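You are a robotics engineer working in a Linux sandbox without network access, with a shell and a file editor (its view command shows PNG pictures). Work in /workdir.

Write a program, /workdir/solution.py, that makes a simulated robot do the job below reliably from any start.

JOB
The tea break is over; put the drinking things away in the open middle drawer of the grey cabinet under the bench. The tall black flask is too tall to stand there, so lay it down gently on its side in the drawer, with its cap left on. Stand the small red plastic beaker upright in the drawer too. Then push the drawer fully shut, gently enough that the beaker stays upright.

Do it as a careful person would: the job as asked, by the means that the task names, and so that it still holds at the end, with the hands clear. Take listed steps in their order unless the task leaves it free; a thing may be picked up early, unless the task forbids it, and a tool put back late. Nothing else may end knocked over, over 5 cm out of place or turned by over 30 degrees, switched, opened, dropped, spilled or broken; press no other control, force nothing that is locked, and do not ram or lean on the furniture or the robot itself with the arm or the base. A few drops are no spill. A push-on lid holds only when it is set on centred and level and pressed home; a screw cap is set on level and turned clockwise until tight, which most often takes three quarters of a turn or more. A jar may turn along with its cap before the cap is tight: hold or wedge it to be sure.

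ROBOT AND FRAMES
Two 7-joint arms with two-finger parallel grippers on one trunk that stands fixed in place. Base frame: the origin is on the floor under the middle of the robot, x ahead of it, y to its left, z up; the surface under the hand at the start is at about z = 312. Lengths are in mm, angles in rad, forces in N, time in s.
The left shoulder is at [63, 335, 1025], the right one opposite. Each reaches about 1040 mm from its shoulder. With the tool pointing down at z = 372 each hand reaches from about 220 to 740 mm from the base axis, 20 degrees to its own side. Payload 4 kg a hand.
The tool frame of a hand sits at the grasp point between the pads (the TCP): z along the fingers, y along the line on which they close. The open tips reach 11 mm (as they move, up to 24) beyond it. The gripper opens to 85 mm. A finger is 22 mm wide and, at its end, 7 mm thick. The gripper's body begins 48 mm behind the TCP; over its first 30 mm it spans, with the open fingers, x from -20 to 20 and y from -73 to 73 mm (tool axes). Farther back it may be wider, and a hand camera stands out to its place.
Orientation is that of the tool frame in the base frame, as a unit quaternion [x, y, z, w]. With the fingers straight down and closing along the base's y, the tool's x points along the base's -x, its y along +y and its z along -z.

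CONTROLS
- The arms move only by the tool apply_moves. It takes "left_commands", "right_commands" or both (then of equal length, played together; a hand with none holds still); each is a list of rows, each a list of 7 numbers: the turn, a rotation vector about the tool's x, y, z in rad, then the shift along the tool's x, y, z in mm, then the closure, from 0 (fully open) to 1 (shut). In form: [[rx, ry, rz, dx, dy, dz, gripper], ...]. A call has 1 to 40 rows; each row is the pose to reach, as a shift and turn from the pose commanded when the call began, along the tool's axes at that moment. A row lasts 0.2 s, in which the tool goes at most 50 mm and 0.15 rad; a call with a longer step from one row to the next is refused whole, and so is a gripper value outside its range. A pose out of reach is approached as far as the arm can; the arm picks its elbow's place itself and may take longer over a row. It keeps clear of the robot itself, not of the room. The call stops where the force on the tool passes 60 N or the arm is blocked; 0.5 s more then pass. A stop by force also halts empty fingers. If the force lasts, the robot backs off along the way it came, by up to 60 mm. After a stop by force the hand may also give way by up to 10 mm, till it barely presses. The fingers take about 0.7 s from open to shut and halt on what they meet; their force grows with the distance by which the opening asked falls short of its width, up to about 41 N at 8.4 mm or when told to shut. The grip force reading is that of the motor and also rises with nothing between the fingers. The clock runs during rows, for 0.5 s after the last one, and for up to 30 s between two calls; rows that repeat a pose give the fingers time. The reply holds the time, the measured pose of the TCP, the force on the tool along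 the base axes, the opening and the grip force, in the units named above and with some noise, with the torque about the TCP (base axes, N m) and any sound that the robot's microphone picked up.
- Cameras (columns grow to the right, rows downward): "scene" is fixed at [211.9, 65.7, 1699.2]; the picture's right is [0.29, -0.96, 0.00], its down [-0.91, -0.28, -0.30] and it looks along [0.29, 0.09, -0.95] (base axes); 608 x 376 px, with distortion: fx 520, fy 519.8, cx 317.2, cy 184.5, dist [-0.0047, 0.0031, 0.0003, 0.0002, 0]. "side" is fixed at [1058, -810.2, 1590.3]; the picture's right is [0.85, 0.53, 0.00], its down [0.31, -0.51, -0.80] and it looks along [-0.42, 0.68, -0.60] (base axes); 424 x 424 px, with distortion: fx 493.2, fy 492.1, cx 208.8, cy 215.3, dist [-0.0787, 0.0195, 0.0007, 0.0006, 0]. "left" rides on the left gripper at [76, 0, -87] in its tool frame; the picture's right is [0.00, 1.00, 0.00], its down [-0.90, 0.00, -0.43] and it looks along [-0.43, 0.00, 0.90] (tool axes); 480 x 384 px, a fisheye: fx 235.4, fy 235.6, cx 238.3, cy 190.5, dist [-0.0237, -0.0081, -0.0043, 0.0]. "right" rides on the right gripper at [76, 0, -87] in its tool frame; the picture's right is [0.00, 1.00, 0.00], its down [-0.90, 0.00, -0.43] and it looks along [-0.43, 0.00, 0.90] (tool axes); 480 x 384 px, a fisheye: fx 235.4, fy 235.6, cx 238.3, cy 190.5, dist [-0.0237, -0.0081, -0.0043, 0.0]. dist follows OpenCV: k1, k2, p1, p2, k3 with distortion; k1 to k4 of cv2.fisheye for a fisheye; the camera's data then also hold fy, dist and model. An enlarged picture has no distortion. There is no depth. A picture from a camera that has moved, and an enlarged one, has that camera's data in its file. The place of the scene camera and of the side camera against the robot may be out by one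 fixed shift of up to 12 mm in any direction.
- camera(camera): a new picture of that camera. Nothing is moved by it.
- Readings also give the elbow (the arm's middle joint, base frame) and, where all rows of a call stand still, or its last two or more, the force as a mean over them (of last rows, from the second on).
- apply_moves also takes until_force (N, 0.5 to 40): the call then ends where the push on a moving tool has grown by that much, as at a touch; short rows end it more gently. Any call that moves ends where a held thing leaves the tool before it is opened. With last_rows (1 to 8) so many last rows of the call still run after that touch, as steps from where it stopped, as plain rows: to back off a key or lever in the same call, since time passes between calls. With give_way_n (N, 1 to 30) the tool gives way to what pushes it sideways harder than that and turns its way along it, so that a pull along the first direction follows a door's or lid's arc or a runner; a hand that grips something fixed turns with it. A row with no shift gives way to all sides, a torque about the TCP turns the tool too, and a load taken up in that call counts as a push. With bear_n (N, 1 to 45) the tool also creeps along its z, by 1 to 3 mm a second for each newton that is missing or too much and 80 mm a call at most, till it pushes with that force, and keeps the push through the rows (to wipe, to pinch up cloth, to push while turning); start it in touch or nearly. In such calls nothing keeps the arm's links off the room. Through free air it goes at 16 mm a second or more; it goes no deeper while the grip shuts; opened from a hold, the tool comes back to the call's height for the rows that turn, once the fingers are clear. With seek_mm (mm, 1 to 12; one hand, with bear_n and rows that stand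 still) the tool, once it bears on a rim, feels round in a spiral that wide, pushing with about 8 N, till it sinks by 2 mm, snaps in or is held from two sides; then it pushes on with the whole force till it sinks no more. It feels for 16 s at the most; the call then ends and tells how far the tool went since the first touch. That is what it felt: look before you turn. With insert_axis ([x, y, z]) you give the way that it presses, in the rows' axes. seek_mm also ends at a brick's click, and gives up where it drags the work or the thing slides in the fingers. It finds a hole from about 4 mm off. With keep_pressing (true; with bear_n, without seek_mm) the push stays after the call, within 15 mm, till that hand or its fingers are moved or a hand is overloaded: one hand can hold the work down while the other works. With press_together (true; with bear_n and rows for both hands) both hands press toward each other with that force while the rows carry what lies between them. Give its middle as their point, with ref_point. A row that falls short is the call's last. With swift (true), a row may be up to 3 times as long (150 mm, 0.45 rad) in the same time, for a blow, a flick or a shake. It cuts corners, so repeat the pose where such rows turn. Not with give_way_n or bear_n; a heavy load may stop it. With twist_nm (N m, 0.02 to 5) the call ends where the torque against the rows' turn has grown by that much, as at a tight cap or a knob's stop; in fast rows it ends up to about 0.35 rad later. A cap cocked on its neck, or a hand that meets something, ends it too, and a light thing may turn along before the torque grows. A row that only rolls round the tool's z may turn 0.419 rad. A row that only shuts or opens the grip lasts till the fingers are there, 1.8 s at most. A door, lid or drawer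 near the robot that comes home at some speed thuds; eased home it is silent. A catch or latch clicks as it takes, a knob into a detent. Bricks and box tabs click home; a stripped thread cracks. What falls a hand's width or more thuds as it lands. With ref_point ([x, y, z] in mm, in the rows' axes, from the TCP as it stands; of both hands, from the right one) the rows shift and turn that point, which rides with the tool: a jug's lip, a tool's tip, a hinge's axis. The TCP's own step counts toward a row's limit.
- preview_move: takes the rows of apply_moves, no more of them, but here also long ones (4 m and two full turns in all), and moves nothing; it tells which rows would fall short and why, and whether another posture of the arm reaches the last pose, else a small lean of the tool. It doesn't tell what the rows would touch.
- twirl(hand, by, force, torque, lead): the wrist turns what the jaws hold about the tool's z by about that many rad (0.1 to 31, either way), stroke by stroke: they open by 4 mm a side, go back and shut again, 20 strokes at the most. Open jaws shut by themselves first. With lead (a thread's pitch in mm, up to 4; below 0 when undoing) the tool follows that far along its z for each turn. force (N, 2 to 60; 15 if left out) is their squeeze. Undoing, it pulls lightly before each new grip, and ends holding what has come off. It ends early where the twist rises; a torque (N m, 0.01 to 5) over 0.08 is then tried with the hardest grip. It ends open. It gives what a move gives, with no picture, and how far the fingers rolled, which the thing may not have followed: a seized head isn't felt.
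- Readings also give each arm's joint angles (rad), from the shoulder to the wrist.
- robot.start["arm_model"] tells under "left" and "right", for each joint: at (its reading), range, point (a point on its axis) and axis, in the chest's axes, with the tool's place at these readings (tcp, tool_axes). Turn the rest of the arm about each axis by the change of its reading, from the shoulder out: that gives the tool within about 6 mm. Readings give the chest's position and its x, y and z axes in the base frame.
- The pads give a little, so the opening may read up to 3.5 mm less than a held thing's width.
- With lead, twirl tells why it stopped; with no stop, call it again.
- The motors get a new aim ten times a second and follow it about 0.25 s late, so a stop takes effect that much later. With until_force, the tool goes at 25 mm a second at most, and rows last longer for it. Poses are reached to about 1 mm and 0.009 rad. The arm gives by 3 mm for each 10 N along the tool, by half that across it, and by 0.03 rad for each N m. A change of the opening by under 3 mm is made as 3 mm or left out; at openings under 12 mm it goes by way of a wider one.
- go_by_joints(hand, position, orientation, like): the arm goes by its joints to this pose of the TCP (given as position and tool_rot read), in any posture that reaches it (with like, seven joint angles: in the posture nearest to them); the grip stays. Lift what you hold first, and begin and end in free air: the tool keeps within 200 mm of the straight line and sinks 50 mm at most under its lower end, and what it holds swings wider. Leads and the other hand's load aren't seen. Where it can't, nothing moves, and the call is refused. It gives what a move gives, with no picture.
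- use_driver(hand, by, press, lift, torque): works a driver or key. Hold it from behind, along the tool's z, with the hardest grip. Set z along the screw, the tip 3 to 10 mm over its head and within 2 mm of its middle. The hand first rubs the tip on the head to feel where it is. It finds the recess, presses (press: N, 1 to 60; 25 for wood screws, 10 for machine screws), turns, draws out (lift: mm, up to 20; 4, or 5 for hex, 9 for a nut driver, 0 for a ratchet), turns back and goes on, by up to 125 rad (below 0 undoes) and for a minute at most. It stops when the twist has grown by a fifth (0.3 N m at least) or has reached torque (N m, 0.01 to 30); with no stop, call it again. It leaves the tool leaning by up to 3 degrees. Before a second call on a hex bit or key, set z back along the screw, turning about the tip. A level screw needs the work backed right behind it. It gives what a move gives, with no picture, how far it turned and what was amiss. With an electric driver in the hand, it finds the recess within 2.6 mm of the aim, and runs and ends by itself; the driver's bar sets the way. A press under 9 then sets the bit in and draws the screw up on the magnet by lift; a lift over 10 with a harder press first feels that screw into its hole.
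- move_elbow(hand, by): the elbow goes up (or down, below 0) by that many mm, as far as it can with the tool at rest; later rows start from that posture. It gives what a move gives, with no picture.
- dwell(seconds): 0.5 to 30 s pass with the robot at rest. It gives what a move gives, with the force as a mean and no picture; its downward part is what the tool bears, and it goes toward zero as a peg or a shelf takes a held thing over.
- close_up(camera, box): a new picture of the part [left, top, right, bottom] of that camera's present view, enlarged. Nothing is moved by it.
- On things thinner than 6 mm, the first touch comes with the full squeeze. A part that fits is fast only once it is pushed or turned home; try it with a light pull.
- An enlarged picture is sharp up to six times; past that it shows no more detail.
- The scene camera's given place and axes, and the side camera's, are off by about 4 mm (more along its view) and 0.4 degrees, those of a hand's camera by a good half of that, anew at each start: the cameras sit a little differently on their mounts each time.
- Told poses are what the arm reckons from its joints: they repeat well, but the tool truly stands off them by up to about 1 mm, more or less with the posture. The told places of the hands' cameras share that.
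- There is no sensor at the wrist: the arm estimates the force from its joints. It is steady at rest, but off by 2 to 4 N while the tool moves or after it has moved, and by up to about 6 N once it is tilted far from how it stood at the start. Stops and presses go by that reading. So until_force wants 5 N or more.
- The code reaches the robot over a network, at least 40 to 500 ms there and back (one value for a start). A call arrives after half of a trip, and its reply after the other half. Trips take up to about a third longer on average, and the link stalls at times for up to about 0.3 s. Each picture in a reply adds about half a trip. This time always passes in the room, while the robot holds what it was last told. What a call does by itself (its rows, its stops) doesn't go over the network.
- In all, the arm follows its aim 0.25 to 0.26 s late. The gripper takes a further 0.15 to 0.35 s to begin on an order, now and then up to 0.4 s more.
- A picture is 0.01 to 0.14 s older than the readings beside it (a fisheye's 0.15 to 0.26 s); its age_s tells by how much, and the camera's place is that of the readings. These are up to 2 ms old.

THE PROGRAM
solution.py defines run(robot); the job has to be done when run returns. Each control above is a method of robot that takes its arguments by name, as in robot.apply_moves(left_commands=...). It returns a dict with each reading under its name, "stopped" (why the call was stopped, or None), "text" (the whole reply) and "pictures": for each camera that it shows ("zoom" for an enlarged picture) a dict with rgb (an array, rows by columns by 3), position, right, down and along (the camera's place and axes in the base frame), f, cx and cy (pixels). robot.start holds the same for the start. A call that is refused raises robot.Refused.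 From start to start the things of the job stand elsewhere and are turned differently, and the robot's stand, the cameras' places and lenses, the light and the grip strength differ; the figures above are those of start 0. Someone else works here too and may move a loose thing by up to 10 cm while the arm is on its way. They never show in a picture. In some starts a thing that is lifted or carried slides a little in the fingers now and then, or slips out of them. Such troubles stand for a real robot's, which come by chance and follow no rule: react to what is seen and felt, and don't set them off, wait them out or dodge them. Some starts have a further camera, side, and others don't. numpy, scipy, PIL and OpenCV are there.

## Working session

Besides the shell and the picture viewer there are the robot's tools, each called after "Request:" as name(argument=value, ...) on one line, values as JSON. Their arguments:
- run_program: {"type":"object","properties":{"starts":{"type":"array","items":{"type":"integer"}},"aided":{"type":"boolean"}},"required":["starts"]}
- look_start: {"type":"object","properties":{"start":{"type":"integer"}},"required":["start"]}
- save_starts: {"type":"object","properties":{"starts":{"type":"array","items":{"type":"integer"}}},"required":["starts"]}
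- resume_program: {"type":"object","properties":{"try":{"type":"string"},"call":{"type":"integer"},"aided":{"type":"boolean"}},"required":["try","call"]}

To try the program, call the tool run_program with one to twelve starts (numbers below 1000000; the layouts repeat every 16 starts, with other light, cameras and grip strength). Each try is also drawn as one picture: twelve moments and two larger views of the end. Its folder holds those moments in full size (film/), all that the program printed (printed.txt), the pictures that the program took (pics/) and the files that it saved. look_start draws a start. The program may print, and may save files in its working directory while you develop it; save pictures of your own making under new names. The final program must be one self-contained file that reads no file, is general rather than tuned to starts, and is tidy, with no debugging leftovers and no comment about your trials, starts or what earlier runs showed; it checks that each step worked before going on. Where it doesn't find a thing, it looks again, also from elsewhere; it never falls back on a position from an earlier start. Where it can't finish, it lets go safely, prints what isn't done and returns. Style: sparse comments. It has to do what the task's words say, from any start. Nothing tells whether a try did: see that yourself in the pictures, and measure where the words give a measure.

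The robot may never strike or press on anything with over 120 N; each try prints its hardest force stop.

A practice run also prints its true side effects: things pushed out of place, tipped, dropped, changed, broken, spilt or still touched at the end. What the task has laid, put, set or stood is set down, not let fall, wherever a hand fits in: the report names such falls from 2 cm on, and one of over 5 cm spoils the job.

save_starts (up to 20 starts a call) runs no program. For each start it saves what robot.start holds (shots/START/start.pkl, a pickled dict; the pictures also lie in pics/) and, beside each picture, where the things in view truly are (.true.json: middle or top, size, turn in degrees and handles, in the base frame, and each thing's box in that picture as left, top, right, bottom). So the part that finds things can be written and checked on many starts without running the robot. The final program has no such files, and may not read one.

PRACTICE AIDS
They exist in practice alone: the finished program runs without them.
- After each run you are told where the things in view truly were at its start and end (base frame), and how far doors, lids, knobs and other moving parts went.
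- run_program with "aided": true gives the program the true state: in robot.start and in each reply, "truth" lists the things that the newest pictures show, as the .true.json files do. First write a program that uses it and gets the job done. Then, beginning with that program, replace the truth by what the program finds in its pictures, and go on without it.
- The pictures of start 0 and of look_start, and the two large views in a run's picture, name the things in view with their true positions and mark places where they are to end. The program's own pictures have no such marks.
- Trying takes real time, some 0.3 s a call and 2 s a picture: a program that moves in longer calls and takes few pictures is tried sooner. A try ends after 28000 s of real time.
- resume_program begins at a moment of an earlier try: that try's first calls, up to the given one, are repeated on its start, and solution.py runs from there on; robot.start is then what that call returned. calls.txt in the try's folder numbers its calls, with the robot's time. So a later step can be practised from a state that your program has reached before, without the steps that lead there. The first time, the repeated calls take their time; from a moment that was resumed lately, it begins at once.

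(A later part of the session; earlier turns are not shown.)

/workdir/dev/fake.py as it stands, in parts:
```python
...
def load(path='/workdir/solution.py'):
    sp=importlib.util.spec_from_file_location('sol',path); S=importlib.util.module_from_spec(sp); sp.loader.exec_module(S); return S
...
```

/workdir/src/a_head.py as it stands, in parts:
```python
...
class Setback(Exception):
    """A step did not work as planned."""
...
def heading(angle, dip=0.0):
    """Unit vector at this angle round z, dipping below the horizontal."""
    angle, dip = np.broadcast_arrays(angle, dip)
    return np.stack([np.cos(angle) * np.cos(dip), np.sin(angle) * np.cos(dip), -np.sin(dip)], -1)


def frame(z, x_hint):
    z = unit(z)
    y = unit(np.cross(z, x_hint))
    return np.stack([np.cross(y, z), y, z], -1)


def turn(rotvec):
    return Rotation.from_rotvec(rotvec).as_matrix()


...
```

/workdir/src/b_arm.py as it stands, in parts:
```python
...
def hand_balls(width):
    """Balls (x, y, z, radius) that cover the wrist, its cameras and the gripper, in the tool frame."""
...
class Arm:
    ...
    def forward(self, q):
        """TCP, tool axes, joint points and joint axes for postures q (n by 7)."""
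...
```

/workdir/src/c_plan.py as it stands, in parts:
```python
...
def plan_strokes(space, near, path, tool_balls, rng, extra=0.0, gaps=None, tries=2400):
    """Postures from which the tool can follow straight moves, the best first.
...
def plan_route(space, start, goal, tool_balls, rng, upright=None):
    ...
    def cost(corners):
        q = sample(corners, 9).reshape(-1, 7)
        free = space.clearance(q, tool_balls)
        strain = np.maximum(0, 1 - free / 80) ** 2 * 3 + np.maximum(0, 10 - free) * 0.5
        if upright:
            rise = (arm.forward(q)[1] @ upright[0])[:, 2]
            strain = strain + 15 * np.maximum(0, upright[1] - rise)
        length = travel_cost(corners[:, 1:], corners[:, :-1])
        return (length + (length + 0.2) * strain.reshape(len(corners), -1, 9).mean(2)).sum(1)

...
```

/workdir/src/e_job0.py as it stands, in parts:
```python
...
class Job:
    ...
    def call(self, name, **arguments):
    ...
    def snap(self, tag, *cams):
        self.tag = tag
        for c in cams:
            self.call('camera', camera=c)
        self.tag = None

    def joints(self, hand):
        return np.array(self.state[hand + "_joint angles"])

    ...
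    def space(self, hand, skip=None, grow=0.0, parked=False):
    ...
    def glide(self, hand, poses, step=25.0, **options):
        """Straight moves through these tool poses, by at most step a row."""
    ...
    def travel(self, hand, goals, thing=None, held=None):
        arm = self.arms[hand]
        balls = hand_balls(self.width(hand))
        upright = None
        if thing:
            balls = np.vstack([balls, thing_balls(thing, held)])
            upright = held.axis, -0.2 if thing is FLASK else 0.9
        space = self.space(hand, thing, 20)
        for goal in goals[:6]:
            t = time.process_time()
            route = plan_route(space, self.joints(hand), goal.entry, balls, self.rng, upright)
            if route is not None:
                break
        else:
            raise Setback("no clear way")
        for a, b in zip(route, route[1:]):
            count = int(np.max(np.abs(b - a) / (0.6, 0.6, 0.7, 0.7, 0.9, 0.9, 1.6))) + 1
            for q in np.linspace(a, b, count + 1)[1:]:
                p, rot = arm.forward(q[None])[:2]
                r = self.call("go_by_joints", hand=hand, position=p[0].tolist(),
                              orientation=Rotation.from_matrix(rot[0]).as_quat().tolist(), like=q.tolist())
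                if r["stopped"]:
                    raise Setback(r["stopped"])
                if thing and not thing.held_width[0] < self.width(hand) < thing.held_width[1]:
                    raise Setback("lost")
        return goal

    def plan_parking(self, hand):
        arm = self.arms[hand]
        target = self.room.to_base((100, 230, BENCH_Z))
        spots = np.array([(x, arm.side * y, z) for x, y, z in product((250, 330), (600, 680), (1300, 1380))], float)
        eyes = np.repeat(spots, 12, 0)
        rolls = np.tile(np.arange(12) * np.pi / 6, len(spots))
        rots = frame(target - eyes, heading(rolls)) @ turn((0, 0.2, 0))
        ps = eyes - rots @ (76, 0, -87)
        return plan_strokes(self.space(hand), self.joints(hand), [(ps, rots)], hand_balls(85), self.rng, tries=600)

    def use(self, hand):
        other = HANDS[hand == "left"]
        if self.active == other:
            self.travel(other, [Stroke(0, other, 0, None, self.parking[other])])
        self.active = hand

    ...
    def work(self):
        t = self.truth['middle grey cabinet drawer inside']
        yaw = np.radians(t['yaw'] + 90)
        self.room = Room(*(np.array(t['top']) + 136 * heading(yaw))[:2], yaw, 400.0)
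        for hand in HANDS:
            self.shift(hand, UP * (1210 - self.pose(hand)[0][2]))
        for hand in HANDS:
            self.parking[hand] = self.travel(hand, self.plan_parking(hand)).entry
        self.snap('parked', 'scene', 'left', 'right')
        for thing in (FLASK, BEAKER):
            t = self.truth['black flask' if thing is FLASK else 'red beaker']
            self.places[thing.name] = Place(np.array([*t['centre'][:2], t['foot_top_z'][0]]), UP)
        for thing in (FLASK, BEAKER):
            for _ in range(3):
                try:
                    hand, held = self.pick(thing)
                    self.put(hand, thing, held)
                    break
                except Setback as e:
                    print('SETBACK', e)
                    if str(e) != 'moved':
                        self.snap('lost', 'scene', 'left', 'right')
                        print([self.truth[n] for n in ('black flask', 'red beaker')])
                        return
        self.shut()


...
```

Request:
resume_program(try="007_start18", call=16)

```text
start 18: the program ran to its end; ended at 44 s after 17 calls; force stops 0; side effects: none; picture: runs/008_start18/film.png
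truly, at the start (base frame, mm): black flask middle [529.0, 307.0, 911.0], turned -123.0 degrees; middle grey cabinet drawer inside top [603.0, -62.0, 312.0], turned -45.0 degrees; red beaker middle [801.0, 210.0, 814.0], turned -89.0 degrees; middle grey cabinet drawer middle [558.0, -107.0, 348.0], slid to 400.0 (shut 0.0, open 455.0); flask cap middle [529.0, 307.0, 1035.0], turned -123.0 degrees; ribbed case lid middle [621.0, 635.0, 844.0], turned 63.0 degrees; ribbed case lid middle [745.0, 503.0, 791.0], turned -48.0 degrees; card case middle [621.0, 635.0, 841.0], turned 63.0 degrees; ribbed case lid middle [520.0, 687.0, 869.0], turned 45.0 degrees; ribbed case lid middle [621.0, 639.0, 819.0], turned 59.0 degrees; card case middle [520.0, 687.0, 866.0], turned 45.0 degrees
truly, at the end (base frame, mm): black flask middle [529.0, 307.0, 911.0], turned -123.0 degrees; middle grey cabinet drawer inside top [603.0, -62.0, 312.0], turned -45.0 degrees; red beaker middle [801.0, 210.0, 814.0], turned -89.0 degrees; middle grey cabinet drawer middle [558.0, -107.0, 348.0], slid to 400.0 (shut 0.0, open 455.0); flask cap middle [529.0, 307.0, 1035.0], turned -123.0 degrees; ribbed case lid middle [520.0, 687.0, 869.0], turned 45.0 degrees; card case middle [520.0, 687.0, 866.0], turned 45.0 degrees
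truly, parts that move: middle grey cabinet drawer slides from 0 (shut) to 455 (open) mm: 400 at the start, 400 to 400 on the way, 400 at the end
every row is in reach
nolike REFUSED [ 0.78 -0.6   0.16] it found no way there; nothing moved
down 0.03 REFUSED [ 0.78 -0.61  0.13] it found no way there; nothing moved
down 0.06 ok [ 0.79 -0.61  0.1 ] [-0.941, 1.065, -1.094, 1.328, -0.782, 1.438, 1.206] None
back ok [ 0.58 -0.81 -0.09] [-1.497, 0.995, -1.447, 1.381, -0.503, 1.552, 0.618] None
up 0.6 REFUSED [ 0.51 -0.71  0.49] it found no way there; nothing moved
up 0.4 REFUSED [ 0.55 -0.77  0.31] it found no way there; nothing moved
up 0.3 REFUSED [ 0.57 -0.8   0.21] it found no way there; nothing moved
up 0.25 REFUSED [ 0.57 -0.8   0.16] it found no way there; nothing moved
up 0.2 REFUSED [ 0.58 -0.81  0.11] it found no way there; nothing moved
up 0.15 ok [ 0.58 -0.81  0.06] [-1.503, 1.08, -1.456, 1.45, -0.565, 1.497, 0.674] None
back ok [ 0.58 -0.81 -0.09] [-1.496, 0.993, -1.443, 1.381, -0.504, 1.555, 0.618] None
up nolike 0.6 REFUSED [ 0.51 -0.71  0.49] it found no way there; nothing moved
up nolike 0.4 REFUSED [ 0.55 -0.77  0.31] it found no way there; nothing moved
up nolike 0.3 REFUSED [ 0.57 -0.8   0.21] it found no way there; nothing moved
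up nolike 0.25 ok [ 0.57 -0.8   0.16] [-1.356, 0.862, -1.094, 1.471, -0.941, 1.628, 0.899] None
back ok [ 0.58 -0.81 -0.09] [-1.496, 0.997, -1.45, 1.377, -0.496, 1.553, 0.614] None
```

```bash
cd /workdir; python3 - <<'E'
s=open('src/c_plan.py').read()
old='''        if upright:
            rise = (arm.forward(q)[1] @ upright[0])[:, 2]
            strain = strain + 15 * np.maximum(0, upright[1] - rise)
'''
new='''        rise = arm.forward(q)[1][:, 2]
        strain += 8 * np.maximum(0, rise[:, 2])  # joint moves are refused where the wrist hangs below the fingers
        if upright:
            strain += 15 * np.maximum(0, upright[1] - rise @ upright[0])
'''
assert old in s
open('src/c_plan.py','w').write(s.replace(old,new))
s=open('src/e_job0.py').read()
old=s[s.index("            for q in np.linspace(a, b, count + 1)[1:]:"):s.index("                if thing and not thing.held_width")]
new='''            for q in np.linspace(a, b, count + 1)[1:]:
                ps, rots = arm.forward(np.linspace(self.joints(hand), q, 5)[1:])[:2]
                try:
                    stopped = self.call("go_by_joints", hand=hand, position=ps[-1].tolist(), like=q.tolist(),
                                        orientation=Rotation.from_matrix(rots[-1]).as_quat().tolist())["stopped"]
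                except self.robot.Refused:
                    stopped = self.glide(hand, zip(ps, rots))
                    print('REFUSED', hand, rots[-1][2], self.joints(hand) - q)
                if stopped:
                    raise Setback(stopped)
'''
s=s.replace(old,new)
old=s[s.index("        spots = np.array([(x, arm.side"):s.index("    def use(self")]
new='''        count = 600
        eyes = self.rng.uniform((250, 580, 1280), (340, 660, 1380), (count, 3)) * (1, arm.side, 1)
        aside = self.rng.uniform(-1, 1, (count, 3)) * (0.45, 0.2, 0)
        rots = frame(target - eyes, heading(self.rng.uniform(-np.pi, np.pi, count))) @ turn(aside + (0, 0.1, 0))
        ps = eyes - rots @ (76, 0, -87)
        return plan_strokes(self.space(hand), self.joints(hand), [(ps, rots)], hand_balls(85), self.rng, 1 + rots[:, 2, 2], tries=1200)

'''
s=s.replace(old,new)
s=s.replace("        self.snap('parked',","        print('parked', self.parking)\n        self.snap('parked',")
open('src/e_job0.py','w').write(s)
E
cat src/a_head.py src/b_arm.py src/c_plan.py src/e_job0.py > solution.py; cd dev; python3 fake.py 0 1 2 3 4 5 6 7 8 9 10 11 12 13 14 15 2>&1 | grep 'park\|time\|SETB\|UNRE\|Error'; rm -f log.pkl
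```

```text
parked {'left': array([-0.51, -0.11,  0.39,  1.29, -0.37,  1.53, -1.69]), 'right': array([-2.  ,  0.65, -1.25,  1.47, -0.4 ,  1.61,  1.54])}
time 8.822959423065186
parked {'left': array([-0.91, -0.03,  0.34,  1.51, -0.52,  1.56,  1.13]), 'right': array([-2.  ,  0.65, -1.26,  1.48, -0.4 ,  1.61,  1.54])}
time 7.318840742111206
parked {'left': array([-0.98, -0.02,  0.29,  1.53, -0.57,  1.57,  1.12]), 'right': array([-2.04,  0.72, -1.37,  1.5 , -0.35,  1.53,  1.54])}
time 11.388534307479858
parked {'left': array([-0.97, -0.06,  0.3 ,  1.59, -0.6 ,  1.48,  1.15]), 'right': array([-2.06,  0.76, -1.42,  1.52, -0.34,  1.49,  1.54])}
time 8.013562440872192
UNREACHED
parked {'left': array([-0.98, -0.02,  0.29,  1.53, -0.57,  1.57,  1.12]), 'right': array([-2.04,  0.72, -1.37,  1.5 , -0.35,  1.53,  1.54])}
time 7.705412149429321
parked {'left': array([-0.51, -0.15,  0.44,  1.36, -0.47,  1.45, -1.63]), 'right': array([-2.07,  0.82, -1.51,  1.54, -0.28,  1.41,  1.55])}
time 7.0389404296875
UNREACHED
UNREACHED
UNREACHED
parked {'left': array([ 0.29, -0.42,  1.02,  1.47,  0.02,  1.51,  0.35]), 'right': array([ 0.79, -0.92,  0.98,  1.6 ,  0.03,  1.55, -0.32])}
time 8.299470901489258
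UNREACHED
parked {'left': array([-1.05, -0.02,  0.24,  1.54, -0.61,  1.58,  1.11]), 'right': array([ 0.78, -0.92,  0.95,  1.62,  0.07,  1.53, -0.33])}
time 8.010229587554932
parked {'left': array([-1.1 , -0.01,  0.2 ,  1.56, -0.65,  1.59,  1.09]), 'right': array([-2.08,  0.85, -1.55,  1.54, -0.23,  1.37,  1.57])}
time 12.873897075653076
parked {'left': array([-0.98, -0.02,  0.29,  1.53, -0.57,  1.57,  1.12]), 'right': array([-2.04,  0.72, -1.37,  1.5 , -0.35,  1.53,  1.54])}
time 7.600909948348999
parked {'left': array([-1.05, -0.02,  0.25,  1.54, -0.61,  1.58,  1.11]), 'right': array([-2.07,  0.78, -1.47,  1.52, -0.29,  1.45,  1.55])}
time 7.616905689239502
UNREACHED
UNREACHED
parked {'left': array([-1.75,  0.34, -0.93,  1.11, -0.69,  1.61, -1.89]), 'right': array([-1.35, -0.05, -0.13,  1.57, -0.63,  1.55,  0.2 ])}
time 15.773418426513672
parked {'left': array([-0.57, -0.1 ,  0.42,  1.29, -0.5 ,  1.56, -1.66]), 'right': array([-2.07,  0.78, -1.47,  1.52, -0.29,  1.45,  1.55])}
time 8.977908849716187
parked {'left': array([-0.54, -0.1 ,  0.41,  1.29, -0.44,  1.55, -1.67]), 'right': array([-2.04,  0.72, -1.37,  1.5 , -0.35,  1.53,  1.54])}
time 9.20283555984497
UNREACHED
parked {'left': array([-0.91, -0.03,  0.33,  1.51, -0.52,  1.56,  1.13]), 'right': array([-2.  ,  0.65, -1.25,  1.47, -0.4 ,  1.61,  1.54])}
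time 7.130086898803711
UNREACHED
parked {'left': array([-0.39,  0.14,  0.36,  1.26,  0.26,  1.52, -2.38]), 'right': array([ 1.27, -1.28,  0.81,  1.33, -0.18,  1.68, -0.89])}
time 7.402470350265503
```

Request:
run_program(starts=[18,20,21,22,23,24,25,26], aided=true)

```text
start 18: the program ran to its end; ended at 181 s after 95 calls; force stops 0; side effects: none; picture: runs/009_start18/film.png
truly, at the start (base frame, mm): black flask middle [529.0, 307.0, 911.0], turned -123.0 degrees; middle grey cabinet drawer inside top [603.0, -62.0, 312.0], turned -45.0 degrees; red beaker middle [801.0, 210.0, 814.0], turned -89.0 degrees; middle grey cabinet drawer middle [558.0, -107.0, 348.0], slid to 400.0 (shut 0.0, open 455.0); flask cap middle [529.0, 307.0, 1035.0], turned -123.0 degrees; ribbed case lid middle [621.0, 635.0, 844.0], turned 63.0 degrees; ribbed case lid middle [745.0, 503.0, 791.0], turned -48.0 degrees; card case middle [621.0, 635.0, 841.0], turned 63.0 degrees; ribbed case lid middle [520.0, 687.0, 869.0], turned 45.0 degrees; ribbed case lid middle [621.0, 639.0, 819.0], turned 59.0 degrees; card case middle [520.0, 687.0, 866.0], turned 45.0 degrees
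truly, at the end (base frame, mm): black flask middle [877.0, 119.0, 346.0], turned 135.0 degrees; red beaker middle [719.0, 167.0, 346.0], turned -171.0 degrees; middle grey cabinet drawer middle [841.0, 176.0, 348.0], slid to -0.0 (shut 0.0, open 455.0); top grey cabinet drawer middle [843.0, 179.0, 503.0], slid to 0.0 (shut 0.0, open 455.0); ribbed case lid middle [520.0, 687.0, 869.0], turned 45.0 degrees; card case middle [520.0, 687.0, 866.0], turned 45.0 degrees; ribbed case lid middle [518.0, 690.0, 844.0], turned 49.0 degrees; ribbed case lid middle [471.0, 778.0, 844.0], turned 37.0 degrees; card case middle [518.0, 690.0, 841.0], turned 49.0 degrees; ribbed case lid middle [521.0, 690.0, 819.0], turned 45.0 degrees
truly, parts that move: middle grey cabinet drawer slides from 0 (shut) to 455 (open) mm: 400 at the start, 0 to 400 on the way, -0 at the end; top grey cabinet drawer slides from 0 (shut) to 455 (open) mm: 0 at the start, 0 to 0 on the way, 0 at the end; bottom grey cabinet drawer slides from 0 (shut) to 455 (open) mm: 0 at the start, 0 to 0 on the way, 0 at the end
parked {'left': array([-0.98, -0.02,  0.29,  1.53, -0.57,  1.57,  1.12]), 'right': array([-2.04,  0.72, -1.37,  1.5 , -0.35,  1.53,  1.54])}
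lifted flask right off [-1.  0.  1.] tilt 0 0 w 66.4
above flask right off [-7.  1.  4.] tilt 89 90 w 65.9
low flask right off [-7.  1.  5.] tilt 89 90 w 65.9
   34 apply_moves 66.3 stopped in row 33 (right hand): the force on the tool changed by as much as was asked; the commanded pose now  None
down [-0.5   0.25  2.62]
put 90 [-8.7  -1.47 -1.5 ]
lifted beaker left off [-0.  1. -1.] tilt 1 0 w 5.7
above beaker left off [-0. -0. -0.] tilt 1 0 w 5.7
low beaker left off [-1. -0. -0.] tilt 1 0 w 5.7
   64 apply_moves 120.7 stopped in row 35 (left hand): the force on the tool changed by as much as was asked; the commanded pose now l None
down [ 0.04 -0.59 -0.2 ]
put 0 [-0.39  0.61  0.  ]
   90 apply_moves 174.6 None click
   91 apply_moves 178.7 stopped in row 18 (right hand): the force on the tool changed by as much as was asked; the commanded pose now  None
end [ 2.74 -0.08  0.38]

start 20: the program ran to its end; ended at 200 s after 95 calls; force stops 0; side effects: none; picture: runs/009_start20/film.png
truly, at the start (base frame, mm): black flask middle [544.0, 248.0, 911.0], turned 6.0 degrees; middle grey cabinet drawer inside top [603.0, -61.0, 312.0], turned -45.0 degrees; red beaker middle [681.0, 213.0, 814.0], turned -132.0 degrees; middle grey cabinet drawer middle [558.0, -107.0, 348.0], slid to 400.0 (shut 0.0, open 455.0); flask cap middle [544.0, 248.0, 1035.0], turned 6.0 degrees; ribbed case lid middle [745.0, 504.0, 791.0], turned -48.0 degrees; ribbed case lid middle [620.0, 636.0, 844.0], turned 63.0 degrees
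truly, at the end (base frame, mm): black flask middle [871.0, 139.0, 346.0], turned -45.0 degrees; red beaker middle [761.0, 209.0, 346.0], turned 159.0 degrees; middle grey cabinet drawer middle [840.0, 176.0, 348.0], slid to -0.0 (shut 0.0, open 455.0); top grey cabinet drawer middle [843.0, 179.0, 503.0], slid to 0.0 (shut 0.0, open 455.0); ribbed case lid middle [519.0, 688.0, 869.0], turned 45.0 degrees; card case middle [519.0, 688.0, 866.0], turned 45.0 degrees; ribbed case lid middle [518.0, 690.0, 844.0], turned 49.0 degrees; ribbed case lid middle [470.0, 778.0, 844.0], turned 37.0 degrees; card case middle [518.0, 690.0, 841.0], turned 49.0 degrees; ribbed case lid middle [521.0, 691.0, 819.0], turned 45.0 degrees
truly, parts that move: middle grey cabinet drawer slides from 0 (shut) to 455 (open) mm: 400 at the start, 0 to 400 on the way, -0 at the end; top grey cabinet drawer slides from 0 (shut) to 455 (open) mm: 0 at the start, 0 to 0 on the way, 0 at the end; bottom grey cabinet drawer slides from 0 (shut) to 455 (open) mm: 0 at the start, 0 to 0 on the way, 0 at the end
parked {'left': array([-0.98, -0.02,  0.29,  1.53, -0.57,  1.57,  1.12]), 'right': array([-2.04,  0.72, -1.37,  1.5 , -0.35,  1.53,  1.54])}
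lifted flask right off [-1.  0.  0.] tilt 0 0 w 68.0
above flask right off [-0.  0. -0.] tilt 90 90 w 68.0
low flask right off [ 1. -1.  0.] tilt 90 90 w 68.0
   33 apply_moves 70.0 stopped in row 36 (right hand): the force on the tool changed by as much as was asked; the commanded pose now  None
down [ 0.45  0.41 -0.48]
put 90 [-0.92 16.21 -0.5 ]
lifted beaker left off [1. 0. 0.] tilt 2 1 w 4.4
above beaker left off [ 0. -1.  0.] tilt 2 0 w 4.4
low beaker left off [ 0. -2.  0.] tilt 2 0 w 4.4
   64 apply_moves 130.6 stopped in row 35 (left hand): the force on the tool changed by as much as was asked; the commanded pose now l None
down [-0.14 -0.57 -0.4 ]
put 0 [ 1.01 -0.8   0.  ]
   90 apply_moves 192.2 None click
   91 apply_moves 196.4 stopped in row 17 (right hand): the force on the tool changed by as much as was asked; the commanded pose now  None
end [ 1.45 -0.78 -0.25]

start 21: the program ran to its end; ended at 171 s after 92 calls; force stops 0; side effects: none; picture: runs/009_start21/film.png
truly, at the start (base frame, mm): black flask middle [634.0, 324.0, 911.0], turned 157.0 degrees; middle grey cabinet drawer inside top [674.0, -62.0, 312.0], turned -45.0 degrees; red beaker middle [682.0, 141.0, 814.0], turned 135.0 degrees; middle grey cabinet drawer middle [628.0, -107.0, 348.0], slid to 400.0 (shut 0.0, open 455.0); ribbed case lid middle [541.0, 778.0, 844.0], turned 37.0 degrees; ribbed case lid middle [590.0, 687.0, 869.0], turned 45.0 degrees; ribbed case lid middle [404.0, 806.0, 791.0], turned -39.0 degrees; card case middle [541.0, 778.0, 841.0], turned 37.0 degrees; card case middle [590.0, 687.0, 866.0], turned 45.0 degrees; ribbed case lid middle [589.0, 690.0, 844.0], turned 49.0 degrees; ribbed case lid middle [544.0, 778.0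, 819.0], turned 39.0 degrees; card case middle [589.0, 690.0, 841.0], turned 49.0 degrees; card case middle [544.0, 778.0, 816.0], turned 39.0 degrees; ribbed case lid middle [592.0, 690.0, 819.0], turned 45.0 degrees; ribbed case lid middle [545.0, 780.0, 794.0], turned 38.0 degrees; card case middle [592.0, 690.0, 816.0], turned 45.0 degrees
truly, at the end (base frame, mm): black flask middle [960.0, 119.0, 346.0], turned 135.0 degrees; red beaker middle [790.0, 166.0, 346.0], turned 67.0 degrees; middle grey cabinet drawer middle [911.0, 176.0, 348.0], slid to -0.0 (shut 0.0, open 455.0); top grey cabinet drawer middle [914.0, 179.0, 503.0], slid to 0.0 (shut 0.0, open 455.0)
truly, parts that move: middle grey cabinet drawer slides from 0 (shut) to 455 (open) mm: 400 at the start, 0 to 400 on the way, -0 at the end; top grey cabinet drawer slides from 0 (shut) to 455 (open) mm: 0 at the start, 0 to 0 on the way, 0 at the end; bottom grey cabinet drawer slides from 0 (shut) to 455 (open) mm: 0 at the start, 0 to 0 on the way, 0 at the end
parked {'left': array([-0.51, -0.15,  0.44,  1.36, -0.47,  1.45, -1.63]), 'right': array([-2.07,  0.82, -1.51,  1.53, -0.28,  1.41,  1.55])}
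lifted flask right off [-0. -0.  0.] tilt 0 0 w 67.9
above flask right off [ 0. -1.  2.] tilt 90 90 w 66.3
low flask right off [ 1. -0.  7.] tilt 90 90 w 66.3
   34 apply_moves 61.5 stopped in row 30 (right hand): the force on the tool changed by as much as was asked; the commanded pose now  None
down [0.42 0.1  6.4 ]
put 90 [-0.92 -7.83 -1.5 ]
lifted beaker left off [0. 0. 1.] tilt 2 0 w 4.3
above beaker left off [-1. -0.  5.] tilt 1 0 w 4.0
low beaker left off [-1. -1.  9.] tilt 2 0 w 4.0
   64 apply_moves 111.2 stopped in row 29 (left hand): the force on the tool changed by as much as was asked; the commanded pose now l None
down [ 1.31 -0.61  8.5 ]
put 0 [-0.39 -0.8   0.  ]
   87 apply_moves 164.8 None click
   88 apply_moves 168.8 stopped in row 17 (right hand): the force on the tool changed by as much as was asked; the commanded pose now  None
end [ 2.31 -0.03  0.55]

start 22: the program ran to its end; ended at 213 s after 101 calls; force stops 0; side effects: none; picture: runs/009_start22/film.png
truly, at the start (base frame, mm): black flask middle [455.0, 372.0, 911.0], turned -143.0 degrees; middle grey cabinet drawer inside top [639.0, -26.0, 312.0], turned -45.0 degrees; red beaker middle [693.0, 314.0, 814.0], turned 121.0 degrees; middle grey cabinet drawer middle [593.0, -72.0, 348.0], slid to 400.0 (shut 0.0, open 455.0); flask cap middle [455.0, 372.0, 1035.0], turned -143.0 degrees
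truly, at the end (base frame, mm): black flask middle [914.0, 159.0, 346.0], turned 135.0 degrees; red beaker middle [797.0, 242.0, 346.0], turned 55.0 degrees; middle grey cabinet drawer middle [876.0, 211.0, 348.0], slid to -0.0 (shut 0.0, open 455.0); top grey cabinet drawer middle [879.0, 214.0, 503.0], slid to 0.0 (shut 0.0, open 455.0)
truly, parts that move: middle grey cabinet drawer slides from 0 (shut) to 455 (open) mm: 400 at the start, 0 to 400 on the way, -0 at the end; top grey cabinet drawer slides from 0 (shut) to 455 (open) mm: 0 at the start, 0 to 0 on the way, 0 at the end; bottom grey cabinet drawer slides from 0 (shut) to 455 (open) mm: 0 at the start, 0 to 0 on the way, 0 at the end
parked {'left': array([ 0.29, -0.42,  1.02,  1.47,  0.02,  1.51,  0.35]), 'right': array([ 0.79, -0.92,  0.98,  1.6 ,  0.03,  1.55, -0.32])}
lifted flask right off [ 0. -0. -0.] tilt 0 0 w 66.3
above flask right off [-4.  1.  5.] tilt 90 90 w 66.3
low flask right off [-5.  0.  5.] tilt 90 90 w 66.3
   33 apply_moves 76.5 stopped in row 32 (right hand): the force on the tool changed by as much as was asked; the commanded pose now  None
down [-0.19 -0.19  3.85]
put 90 [-5.87 -0.05 -1.5 ]
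SETBACK moved
lifted beaker left off [-0.  1.  0.] tilt 2 0 w 5.7
above beaker left off [ 0.  1. -1.] tilt 2 0 w 5.2
low beaker left off [ 0.  1. -0.] tilt 2 0 w 5.2
   70 apply_moves 144.7 stopped in row 35 (left hand): the force on the tool changed by as much as was asked; the commanded pose now l None
down [ 0.73 -0.92 -0.5 ]
put 0 [-1.12 -1.51  0.  ]
   96 apply_moves 204.7 None click
   97 apply_moves 208.9 stopped in row 17 (right hand): the force on the tool changed by as much as was asked; the commanded pose now  None
end [ 0.54 -0.31 -0.54]

start 23: the program ran to its end; ended at 189 s after 93 calls; force stops 0; side effects: none; picture: runs/009_start23/film.png
truly, at the start (base frame, mm): black flask middle [455.0, 336.0, 911.0], turned 167.0 degrees; middle grey cabinet drawer inside top [639.0, -97.0, 312.0], turned -45.0 degrees; red beaker middle [725.0, 210.0, 814.0], turned 142.0 degrees; middle grey cabinet drawer middle [593.0, -142.0, 348.0], slid to 400.0 (shut 0.0, open 455.0); flask cap middle [455.0, 336.0, 1035.0], turned 167.0 degrees
truly, at the end (base frame, mm): black flask middle [923.0, 87.0, 346.0], turned 135.0 degrees; red beaker middle [795.0, 173.0, 346.0], turned 42.0 degrees; middle grey cabinet drawer middle [876.0, 141.0, 348.0], slid to -0.0 (shut 0.0, open 455.0); top grey cabinet drawer middle [879.0, 144.0, 503.0], slid to 0.0 (shut 0.0, open 455.0); ribbed case lid middle [555.0, 652.0, 869.0], turned 45.0 degrees; card case middle [555.0, 652.0, 866.0], turned 45.0 degrees; ribbed case lid middle [553.0, 654.0, 844.0], turned 49.0 degrees; ribbed case lid middle [506.0, 743.0, 844.0], turned 37.0 degrees; card case middle [553.0, 654.0, 841.0], turned 49.0 degrees; card case middle [506.0, 743.0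, 841.0], turned 37.0 degrees
truly, parts that move: middle grey cabinet drawer slides from 0 (shut) to 455 (open) mm: 400 at the start, 0 to 400 on the way, -0 at the end; top grey cabinet drawer slides from 0 (shut) to 455 (open) mm: 0 at the start, 0 to 0 on the way, 0 at the end; bottom grey cabinet drawer slides from 0 (shut) to 455 (open) mm: 0 at the start, 0 to 0 on the way, 0 at the end
parked {'left': array([-1.04, -0.02,  0.25,  1.54, -0.61,  1.58,  1.1 ]), 'right': array([ 0.78, -0.92,  0.95,  1.62,  0.07,  1.53, -0.33])}
lifted flask right off [ 0. -0.  0.] tilt 0 0 w 67.9
above flask right off [ 1. -0.  0.] tilt 90 90 w 67.9
low flask right off [ 0. -1. -1.] tilt 90 90 w 67.9
   31 apply_moves 67.5 stopped in row 35 (right hand): the force on the tool changed by as much as was asked; the commanded pose now  None
down [ 0.57 -0.03  0.06]
put 90 [-1.62 -5.71 -0.5 ]
lifted beaker left off [ 0. -0.  0.] tilt 1 0 w 4.0
above beaker left off [-0.  1.  1.] tilt 1 0 w 4.0
low beaker left off [ 1. -0.  1.] tilt 1 0 w 4.0
   62 apply_moves 125.4 stopped in row 35 (left hand): the force on the tool changed by as much as was asked; the commanded pose now l None
down [ 0.16 -0.93 -0.6 ]
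put 0 [-1.12 -0.1   0.  ]
   88 apply_moves 182.2 None click
   89 apply_moves 186.3 stopped in row 17 (right hand): the force on the tool changed by as much as was asked; the commanded pose now  None
end [ 1.37  1.19 -0.63]

start 24: the program ran to its end; ended at 211 s after 100 calls; force stops 0; side effects: none; picture: runs/009_start24/film.png
truly, at the start (base frame, mm): black flask middle [499.0, 270.0, 911.0], turned 30.0 degrees; middle grey cabinet drawer inside top [674.0, -132.0, 312.0], turned -45.0 degrees; red beaker middle [735.0, 106.0, 814.0], turned -15.0 degrees; middle grey cabinet drawer middle [628.0, -178.0, 348.0], slid to 400.0 (shut 0.0, open 455.0); flask cap middle [499.0, 270.0, 1035.0], turned 30.0 degrees; ribbed case lid middle [590.0, 617.0, 869.0], turned 45.0 degrees; card case middle [590.0, 617.0, 866.0], turned 45.0 degrees; ribbed case lid middle [691.0, 565.0, 844.0], turned 63.0 degrees; ribbed case lid middle [589.0, 619.0, 844.0], turned 49.0 degrees; card case middle [691.0, 565.0, 841.0], turned 63.0 degrees
truly, at the end (base frame, mm): black flask middle [975.0, 38.0, 346.0], turned -45.0 degrees; red beaker middle [831.0, 137.0, 346.0], turned -44.0 degrees; middle grey cabinet drawer middle [911.0, 105.0, 348.0], slid to -0.0 (shut 0.0, open 455.0); top grey cabinet drawer middle [914.0, 108.0, 503.0], slid to 0.0 (shut 0.0, open 455.0); ribbed case lid middle [590.0, 617.0, 869.0], turned 45.0 degrees; ribbed case lid middle [541.0, 708.0, 844.0], turned 37.0 degrees; card case middle [590.0, 617.0, 866.0], turned 45.0 degrees; ribbed case lid middle [589.0, 619.0, 844.0], turned 49.0 degrees
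truly, parts that move: middle grey cabinet drawer slides from 0 (shut) to 455 (open) mm: 400 at the start, 0 to 400 on the way, -0 at the end; top grey cabinet drawer slides from 0 (shut) to 455 (open) mm: 0 at the start, 0 to 0 on the way, 0 at the end; bottom grey cabinet drawer slides from 0 (shut) to 455 (open) mm: 0 at the start, 0 to 0 on the way, 0 at the end
parked {'left': array([-1.1 , -0.01,  0.2 ,  1.56, -0.65,  1.59,  1.09]), 'right': array([ 0.78, -0.94,  0.91,  1.65,  0.11,  1.49, -0.38])}
lifted flask right off [ 0. -0.  1.] tilt 0 0 w 67.1
above flask right off [ 2. -0. -1.] tilt 90 90 w 67.1
low flask right off [ 2.  0. -0.] tilt 90 90 w 67.1
   31 apply_moves 71.8 stopped in row 36 (right hand): the force on the tool changed by as much as was asked; the commanded pose now  None
down [-0.05  0.18 -0.97]
put 90 [  1.2  -26.92  -0.5 ]
SETBACK moved
lifted beaker left off [ 2. -0.  0.] tilt 1 0 w 6.0
above beaker left off [ 1. -0.  1.] tilt 1 0 w 6.0
low beaker left off [ 1. -0.  1.] tilt 1 0 w 6.0
   69 apply_moves 142.3 stopped in row 36 (left hand): the force on the tool changed by as much as was asked; the commanded pose now l None
down [ 0.39 -1.1  -0.7 ]
put 0 [ 0.3  -1.51  0.  ]
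   95 apply_moves 203.2 None click
   96 apply_moves 207.3 stopped in row 17 (right hand): the force on the tool changed by as much as was asked; the commanded pose now  None
end [ 0.38  0.37 -0.98]

start 25: the program ran to its end; ended at 177 s after 95 calls; force stops 0; side effects: none; picture: runs/009_start25/film.png
truly, at the start (base frame, mm): black flask middle [441.0, 393.0, 911.0], turned -118.0 degrees; middle grey cabinet drawer inside top [603.0, -62.0, 312.0], turned -45.0 degrees; red beaker middle [695.0, 224.0, 814.0], turned -78.0 degrees; middle grey cabinet drawer middle [558.0, -107.0, 348.0], slid to 400.0 (shut 0.0, open 455.0); flask cap middle [441.0, 393.0, 1035.0], turned -118.0 degrees
truly, at the end (base frame, mm): black flask middle [884.0, 124.0, 346.0], turned 135.0 degrees; red beaker middle [761.0, 205.0, 346.0], turned -107.0 degrees; middle grey cabinet drawer middle [841.0, 176.0, 348.0], slid to -0.0 (shut 0.0, open 455.0); top grey cabinet drawer middle [843.0, 179.0, 503.0], slid to 0.0 (shut 0.0, open 455.0); ribbed case lid middle [520.0, 687.0, 869.0], turned 45.0 degrees; card case middle [520.0, 687.0, 866.0], turned 45.0 degrees; ribbed case lid middle [518.0, 690.0, 844.0], turned 49.0 degrees; ribbed case lid middle [471.0, 778.0, 844.0], turned 37.0 degrees; card case middle [518.0, 690.0, 841.0], turned 49.0 degrees; card case middle [471.0, 778.0, 841.0], turned 37.0 degrees; ribbed case lid middle [521.0, 690.0, 819.0], turned 45.0 degrees
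truly, parts that move: middle grey cabinet drawer slides from 0 (shut) to 455 (open) mm: 400 at the start, 0 to 400 on the way, -0 at the end; top grey cabinet drawer slides from 0 (shut) to 455 (open) mm: 0 at the start, 0 to 0 on the way, 0 at the end; bottom grey cabinet drawer slides from 0 (shut) to 455 (open) mm: 0 at the start, 0 to 0 on the way, 0 at the end
parked {'left': array([-0.98, -0.02,  0.29,  1.53, -0.57,  1.57,  1.12]), 'right': array([-2.04,  0.72, -1.37,  1.5 , -0.35,  1.53,  1.54])}
lifted flask right off [0. 0. 1.] tilt 0 0 w 66.6
above flask right off [ 0.  0. -1.] tilt 90 90 w 66.6
low flask right off [-1.  0.  0.] tilt 90 90 w 66.6
   33 apply_moves 62.9 stopped in row 35 (right hand): the force on the tool changed by as much as was asked; the commanded pose now  None
down [ 0.32  0.1  -0.9 ]
put 90 [-0.92 -2.18 -0.5 ]
lifted beaker left off [ 1.  1. -0.] tilt 2 0 w 4.8
above beaker left off [ 1.  1. -0.] tilt 1 0 w 4.8
low beaker left off [0. 1. 0.] tilt 2 0 w 4.8
   64 apply_moves 115.3 stopped in row 35 (left hand): the force on the tool changed by as much as was asked; the commanded pose now l None
down [ 1.1  -1.65 -1.1 ]
put 0 [-1.12 -2.93  0.  ]
   90 apply_moves 169.7 None click
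   91 apply_moves 174.3 stopped in row 20 (right hand): the force on the tool changed by as much as was asked; the commanded pose now  None
end [ 1.67  0.28 -0.95]

start 26: the program ran to its end; ended at 175 s after 92 calls; force stops 0; side effects: none; picture: runs/009_start26/film.png
truly, at the start (base frame, mm): black flask middle [499.0, 252.0, 911.0], turned -12.0 degrees; middle grey cabinet drawer inside top [639.0, -97.0, 312.0], turned -45.0 degrees; red beaker middle [664.0, 379.0, 814.0], turned 92.0 degrees; middle grey cabinet drawer middle [593.0, -142.0, 348.0], slid to 400.0 (shut 0.0, open 455.0); flask cap middle [499.0, 252.0, 1035.0], turned -12.0 degrees
truly, at the end (base frame, mm): black flask middle [916.0, 96.0, 346.0], turned -45.0 degrees; red beaker middle [795.0, 173.0, 346.0], turned 32.0 degrees; middle grey cabinet drawer middle [876.0, 141.0, 348.0], slid to -0.0 (shut 0.0, open 455.0); top grey cabinet drawer middle [879.0, 144.0, 503.0], slid to 0.0 (shut 0.0, open 455.0); ribbed case lid middle [555.0, 652.0, 869.0], turned 45.0 degrees; card case middle [555.0, 652.0, 866.0], turned 45.0 degrees; ribbed case lid middle [506.0, 743.0, 844.0], turned 37.0 degrees; ribbed case lid middle [553.0, 654.0, 844.0], turned 49.0 degrees; card case middle [553.0, 654.0, 841.0], turned 49.0 degrees
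truly, parts that move: middle grey cabinet drawer slides from 0 (shut) to 455 (open) mm: 400 at the start, 0 to 400 on the way, -0 at the end; top grey cabinet drawer slides from 0 (shut) to 455 (open) mm: 0 at the start, 0 to 0 on the way, 0 at the end; bottom grey cabinet drawer slides from 0 (shut) to 455 (open) mm: 0 at the start, 0 to 0 on the way, 0 at the end
parked {'left': array([-1.04, -0.02,  0.25,  1.54, -0.61,  1.58,  1.11]), 'right': array([-2.07,  0.78, -1.47,  1.52, -0.29,  1.45,  1.55])}
lifted flask right off [-0.  0.  0.] tilt 0 0 w 67.8
above flask right off [0. 0. 0.] tilt 90 90 w 67.8
low flask right off [ 1. -0. -0.] tilt 90 90 w 67.8
   33 apply_moves 61.9 stopped in row 35 (right hand): the force on the tool changed by as much as was asked; the commanded pose now  None
down [0.76 0.45 0.21]
put 90 [-0.21  5.6  -0.5 ]
lifted beaker left off [ 0. -0.  0.] tilt 2 1 w 5.1
above beaker left off [-0. -1.  0.] tilt 1 0 w 5.1
low beaker left off [-0. -1.  0.] tilt 1 0 w 5.1
   62 apply_moves 113.4 stopped in row 35 (left hand): the force on the tool changed by as much as was asked; the commanded pose now l None
down [ 0.59 -0.64 -0.6 ]
put 0 [ 0.3 -0.1  0. ]
   87 apply_moves 168.2 None click
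   88 apply_moves 172.6 stopped in row 19 (right hand): the force on the tool changed by as much as was asked; the commanded pose now  None
end [ 1.31 -0.49 -0.45]
```

```bash
cd /workdir/dev; cat > data.py <<'E'
from lib import *
import os
def runs(pattern='*'):
    return sorted(p[:-8] for p in glob.glob(f'/workdir/runs/{pattern}/log.pkl'))
def log(path): return pickle.load(open(path+'/log.pkl','rb'))
def pics(d,tag=None,cam=None):
    for k,e in enumerate(d['log']):
        if e['pictures'] and (tag is None or e['tag']==tag):
            for c,p in e['pictures'].items():
                if cam is None or c in cam: yield k,e,c,p
def sheet(ims,n,out='m.png',s=1):
    ims=[cv2.resize(i,None,fx=s,fy=s,interpolation=cv2.INTER_AREA) if s!=1 else i for i in ims]
    w=max(i.shape[1] for i in ims); h=max(i.shape[0] for i in ims)
    m=np.zeros((h*((len(ims)+n-1)//n),w*n,3),np.uint8)
    for k,i in enumerate(ims): m[(k//n)*h:(k//n)*h+i.shape[0],(k%n)*w:(k%n)*w+i.shape[1]]=i if i.ndim==3 else i[...,None]
    Image.fromarray(m).save('/workdir/dev/'+out)
def bright(rgb,g=0.6): return (255*(rgb/255.)**g).astype(np.uint8)
E
python3 - <<'E'
from data import *
ims=[]
for r in ('009_start21','009_start22'):
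    d=log('/workdir/runs/'+r)
    P=[p for _,_,c,p in pics(d,'parked',('left','right'))]
    P+=[p for _,_,c,p in pics(d,'see_flask',('left','right'))][:3]
    for t in('lifted_flask','above_flask','low_flask'): P+=[p for _,_,c,p in pics(d,t)]
    ims+=[bright(p['rgb']) for p in P]
sheet(ims,4,s=0.9)
E
```

```text
(no output)
```

View /workdir/dev/m.png

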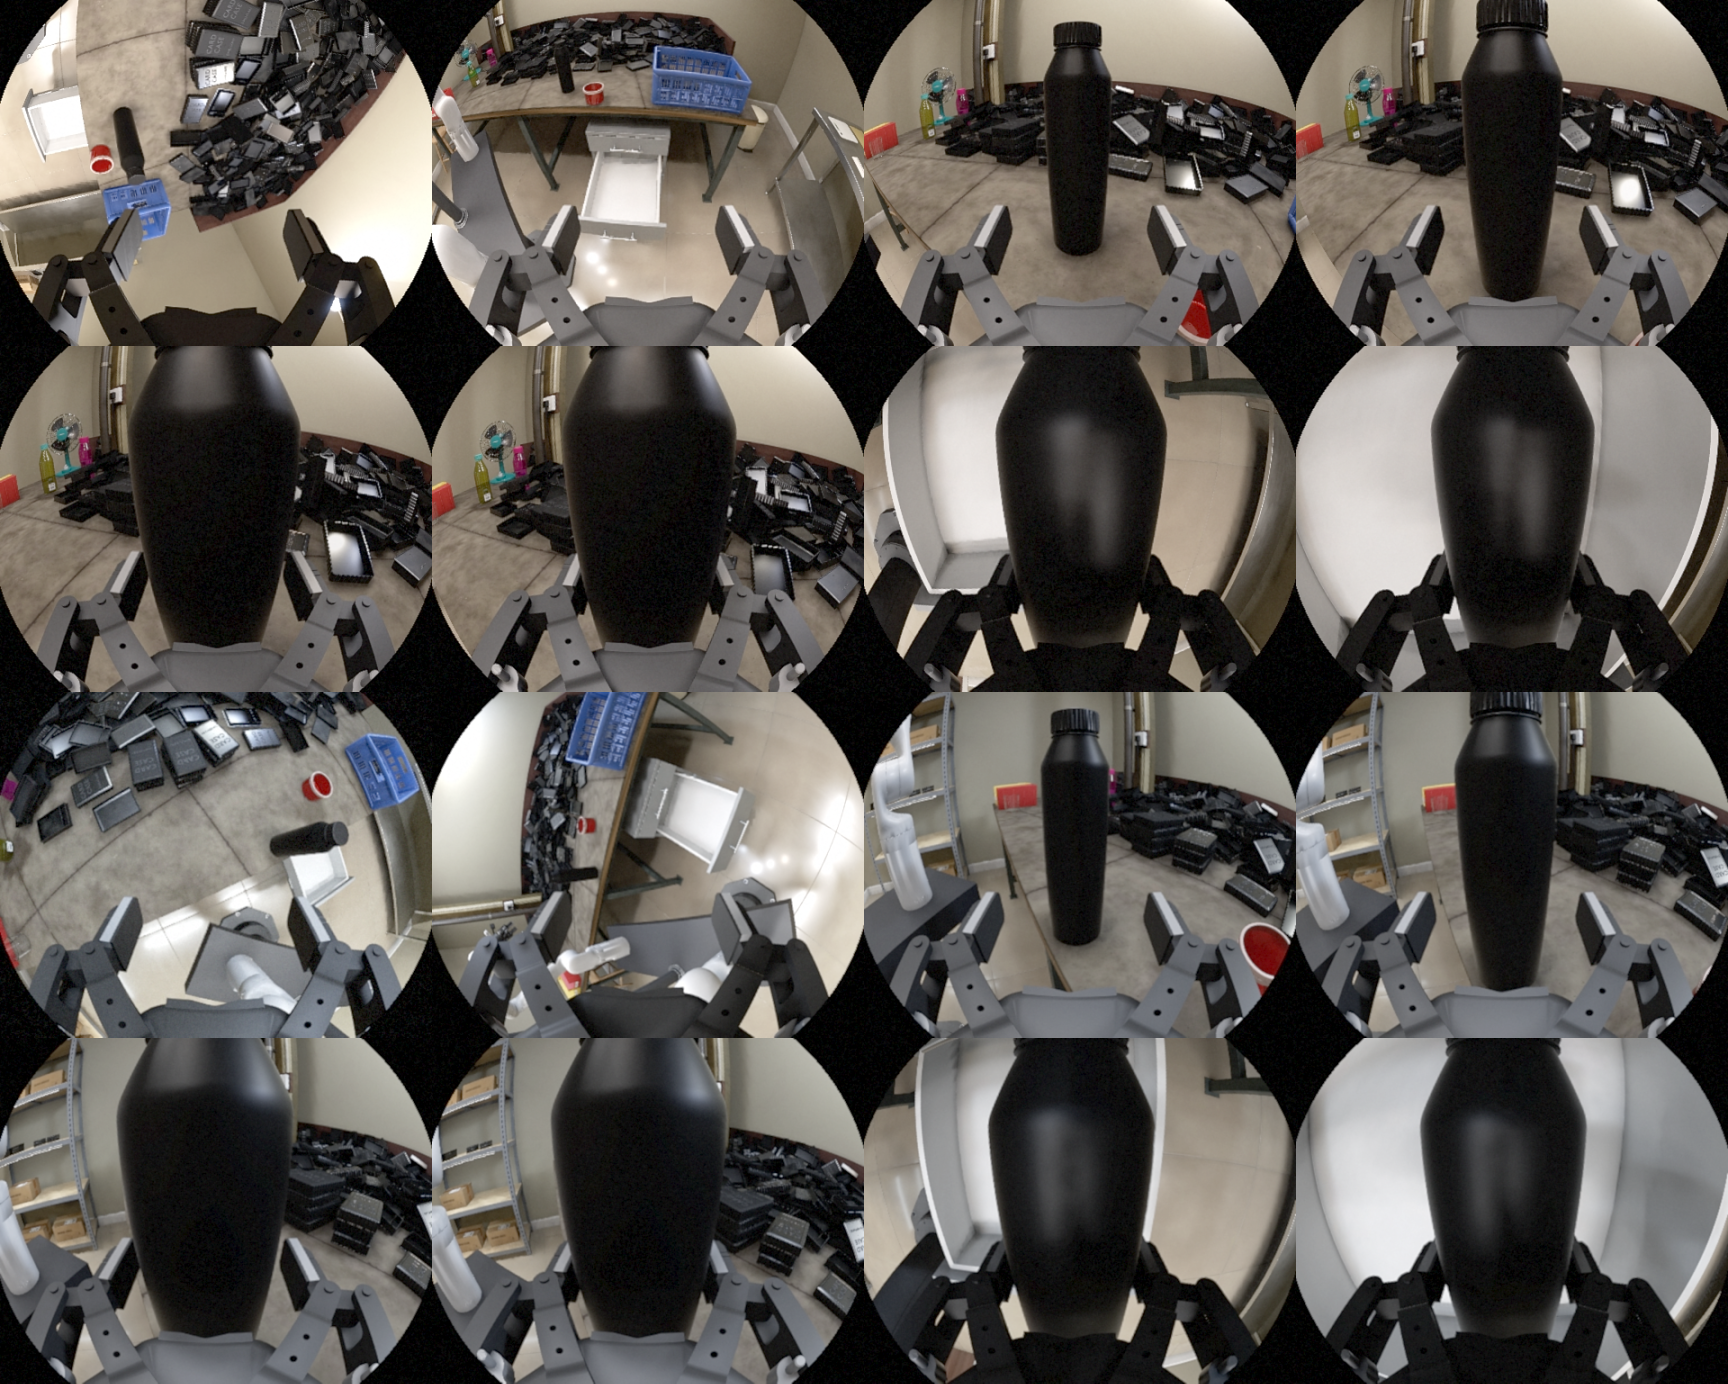

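```bash
cd /workdir/dev; python3 - <<'E'
from data import *
ims=[]
for r in ('009_start21','009_start18','009_start24'):
    d=log('/workdir/runs/'+r)
    P=[p for _,_,c,p in pics(d,'see_beaker',('left','right'))]; P=[P[-3],P[-1]]
    for t in('low_beaker','put_beaker'): P+=[p for _,_,c,p in pics(d,t,('left','right'))]
    ims+=[p['rgb'] for p in P]
sheet(ims,4,s=0.9)
E
```

```text
(no output)
```

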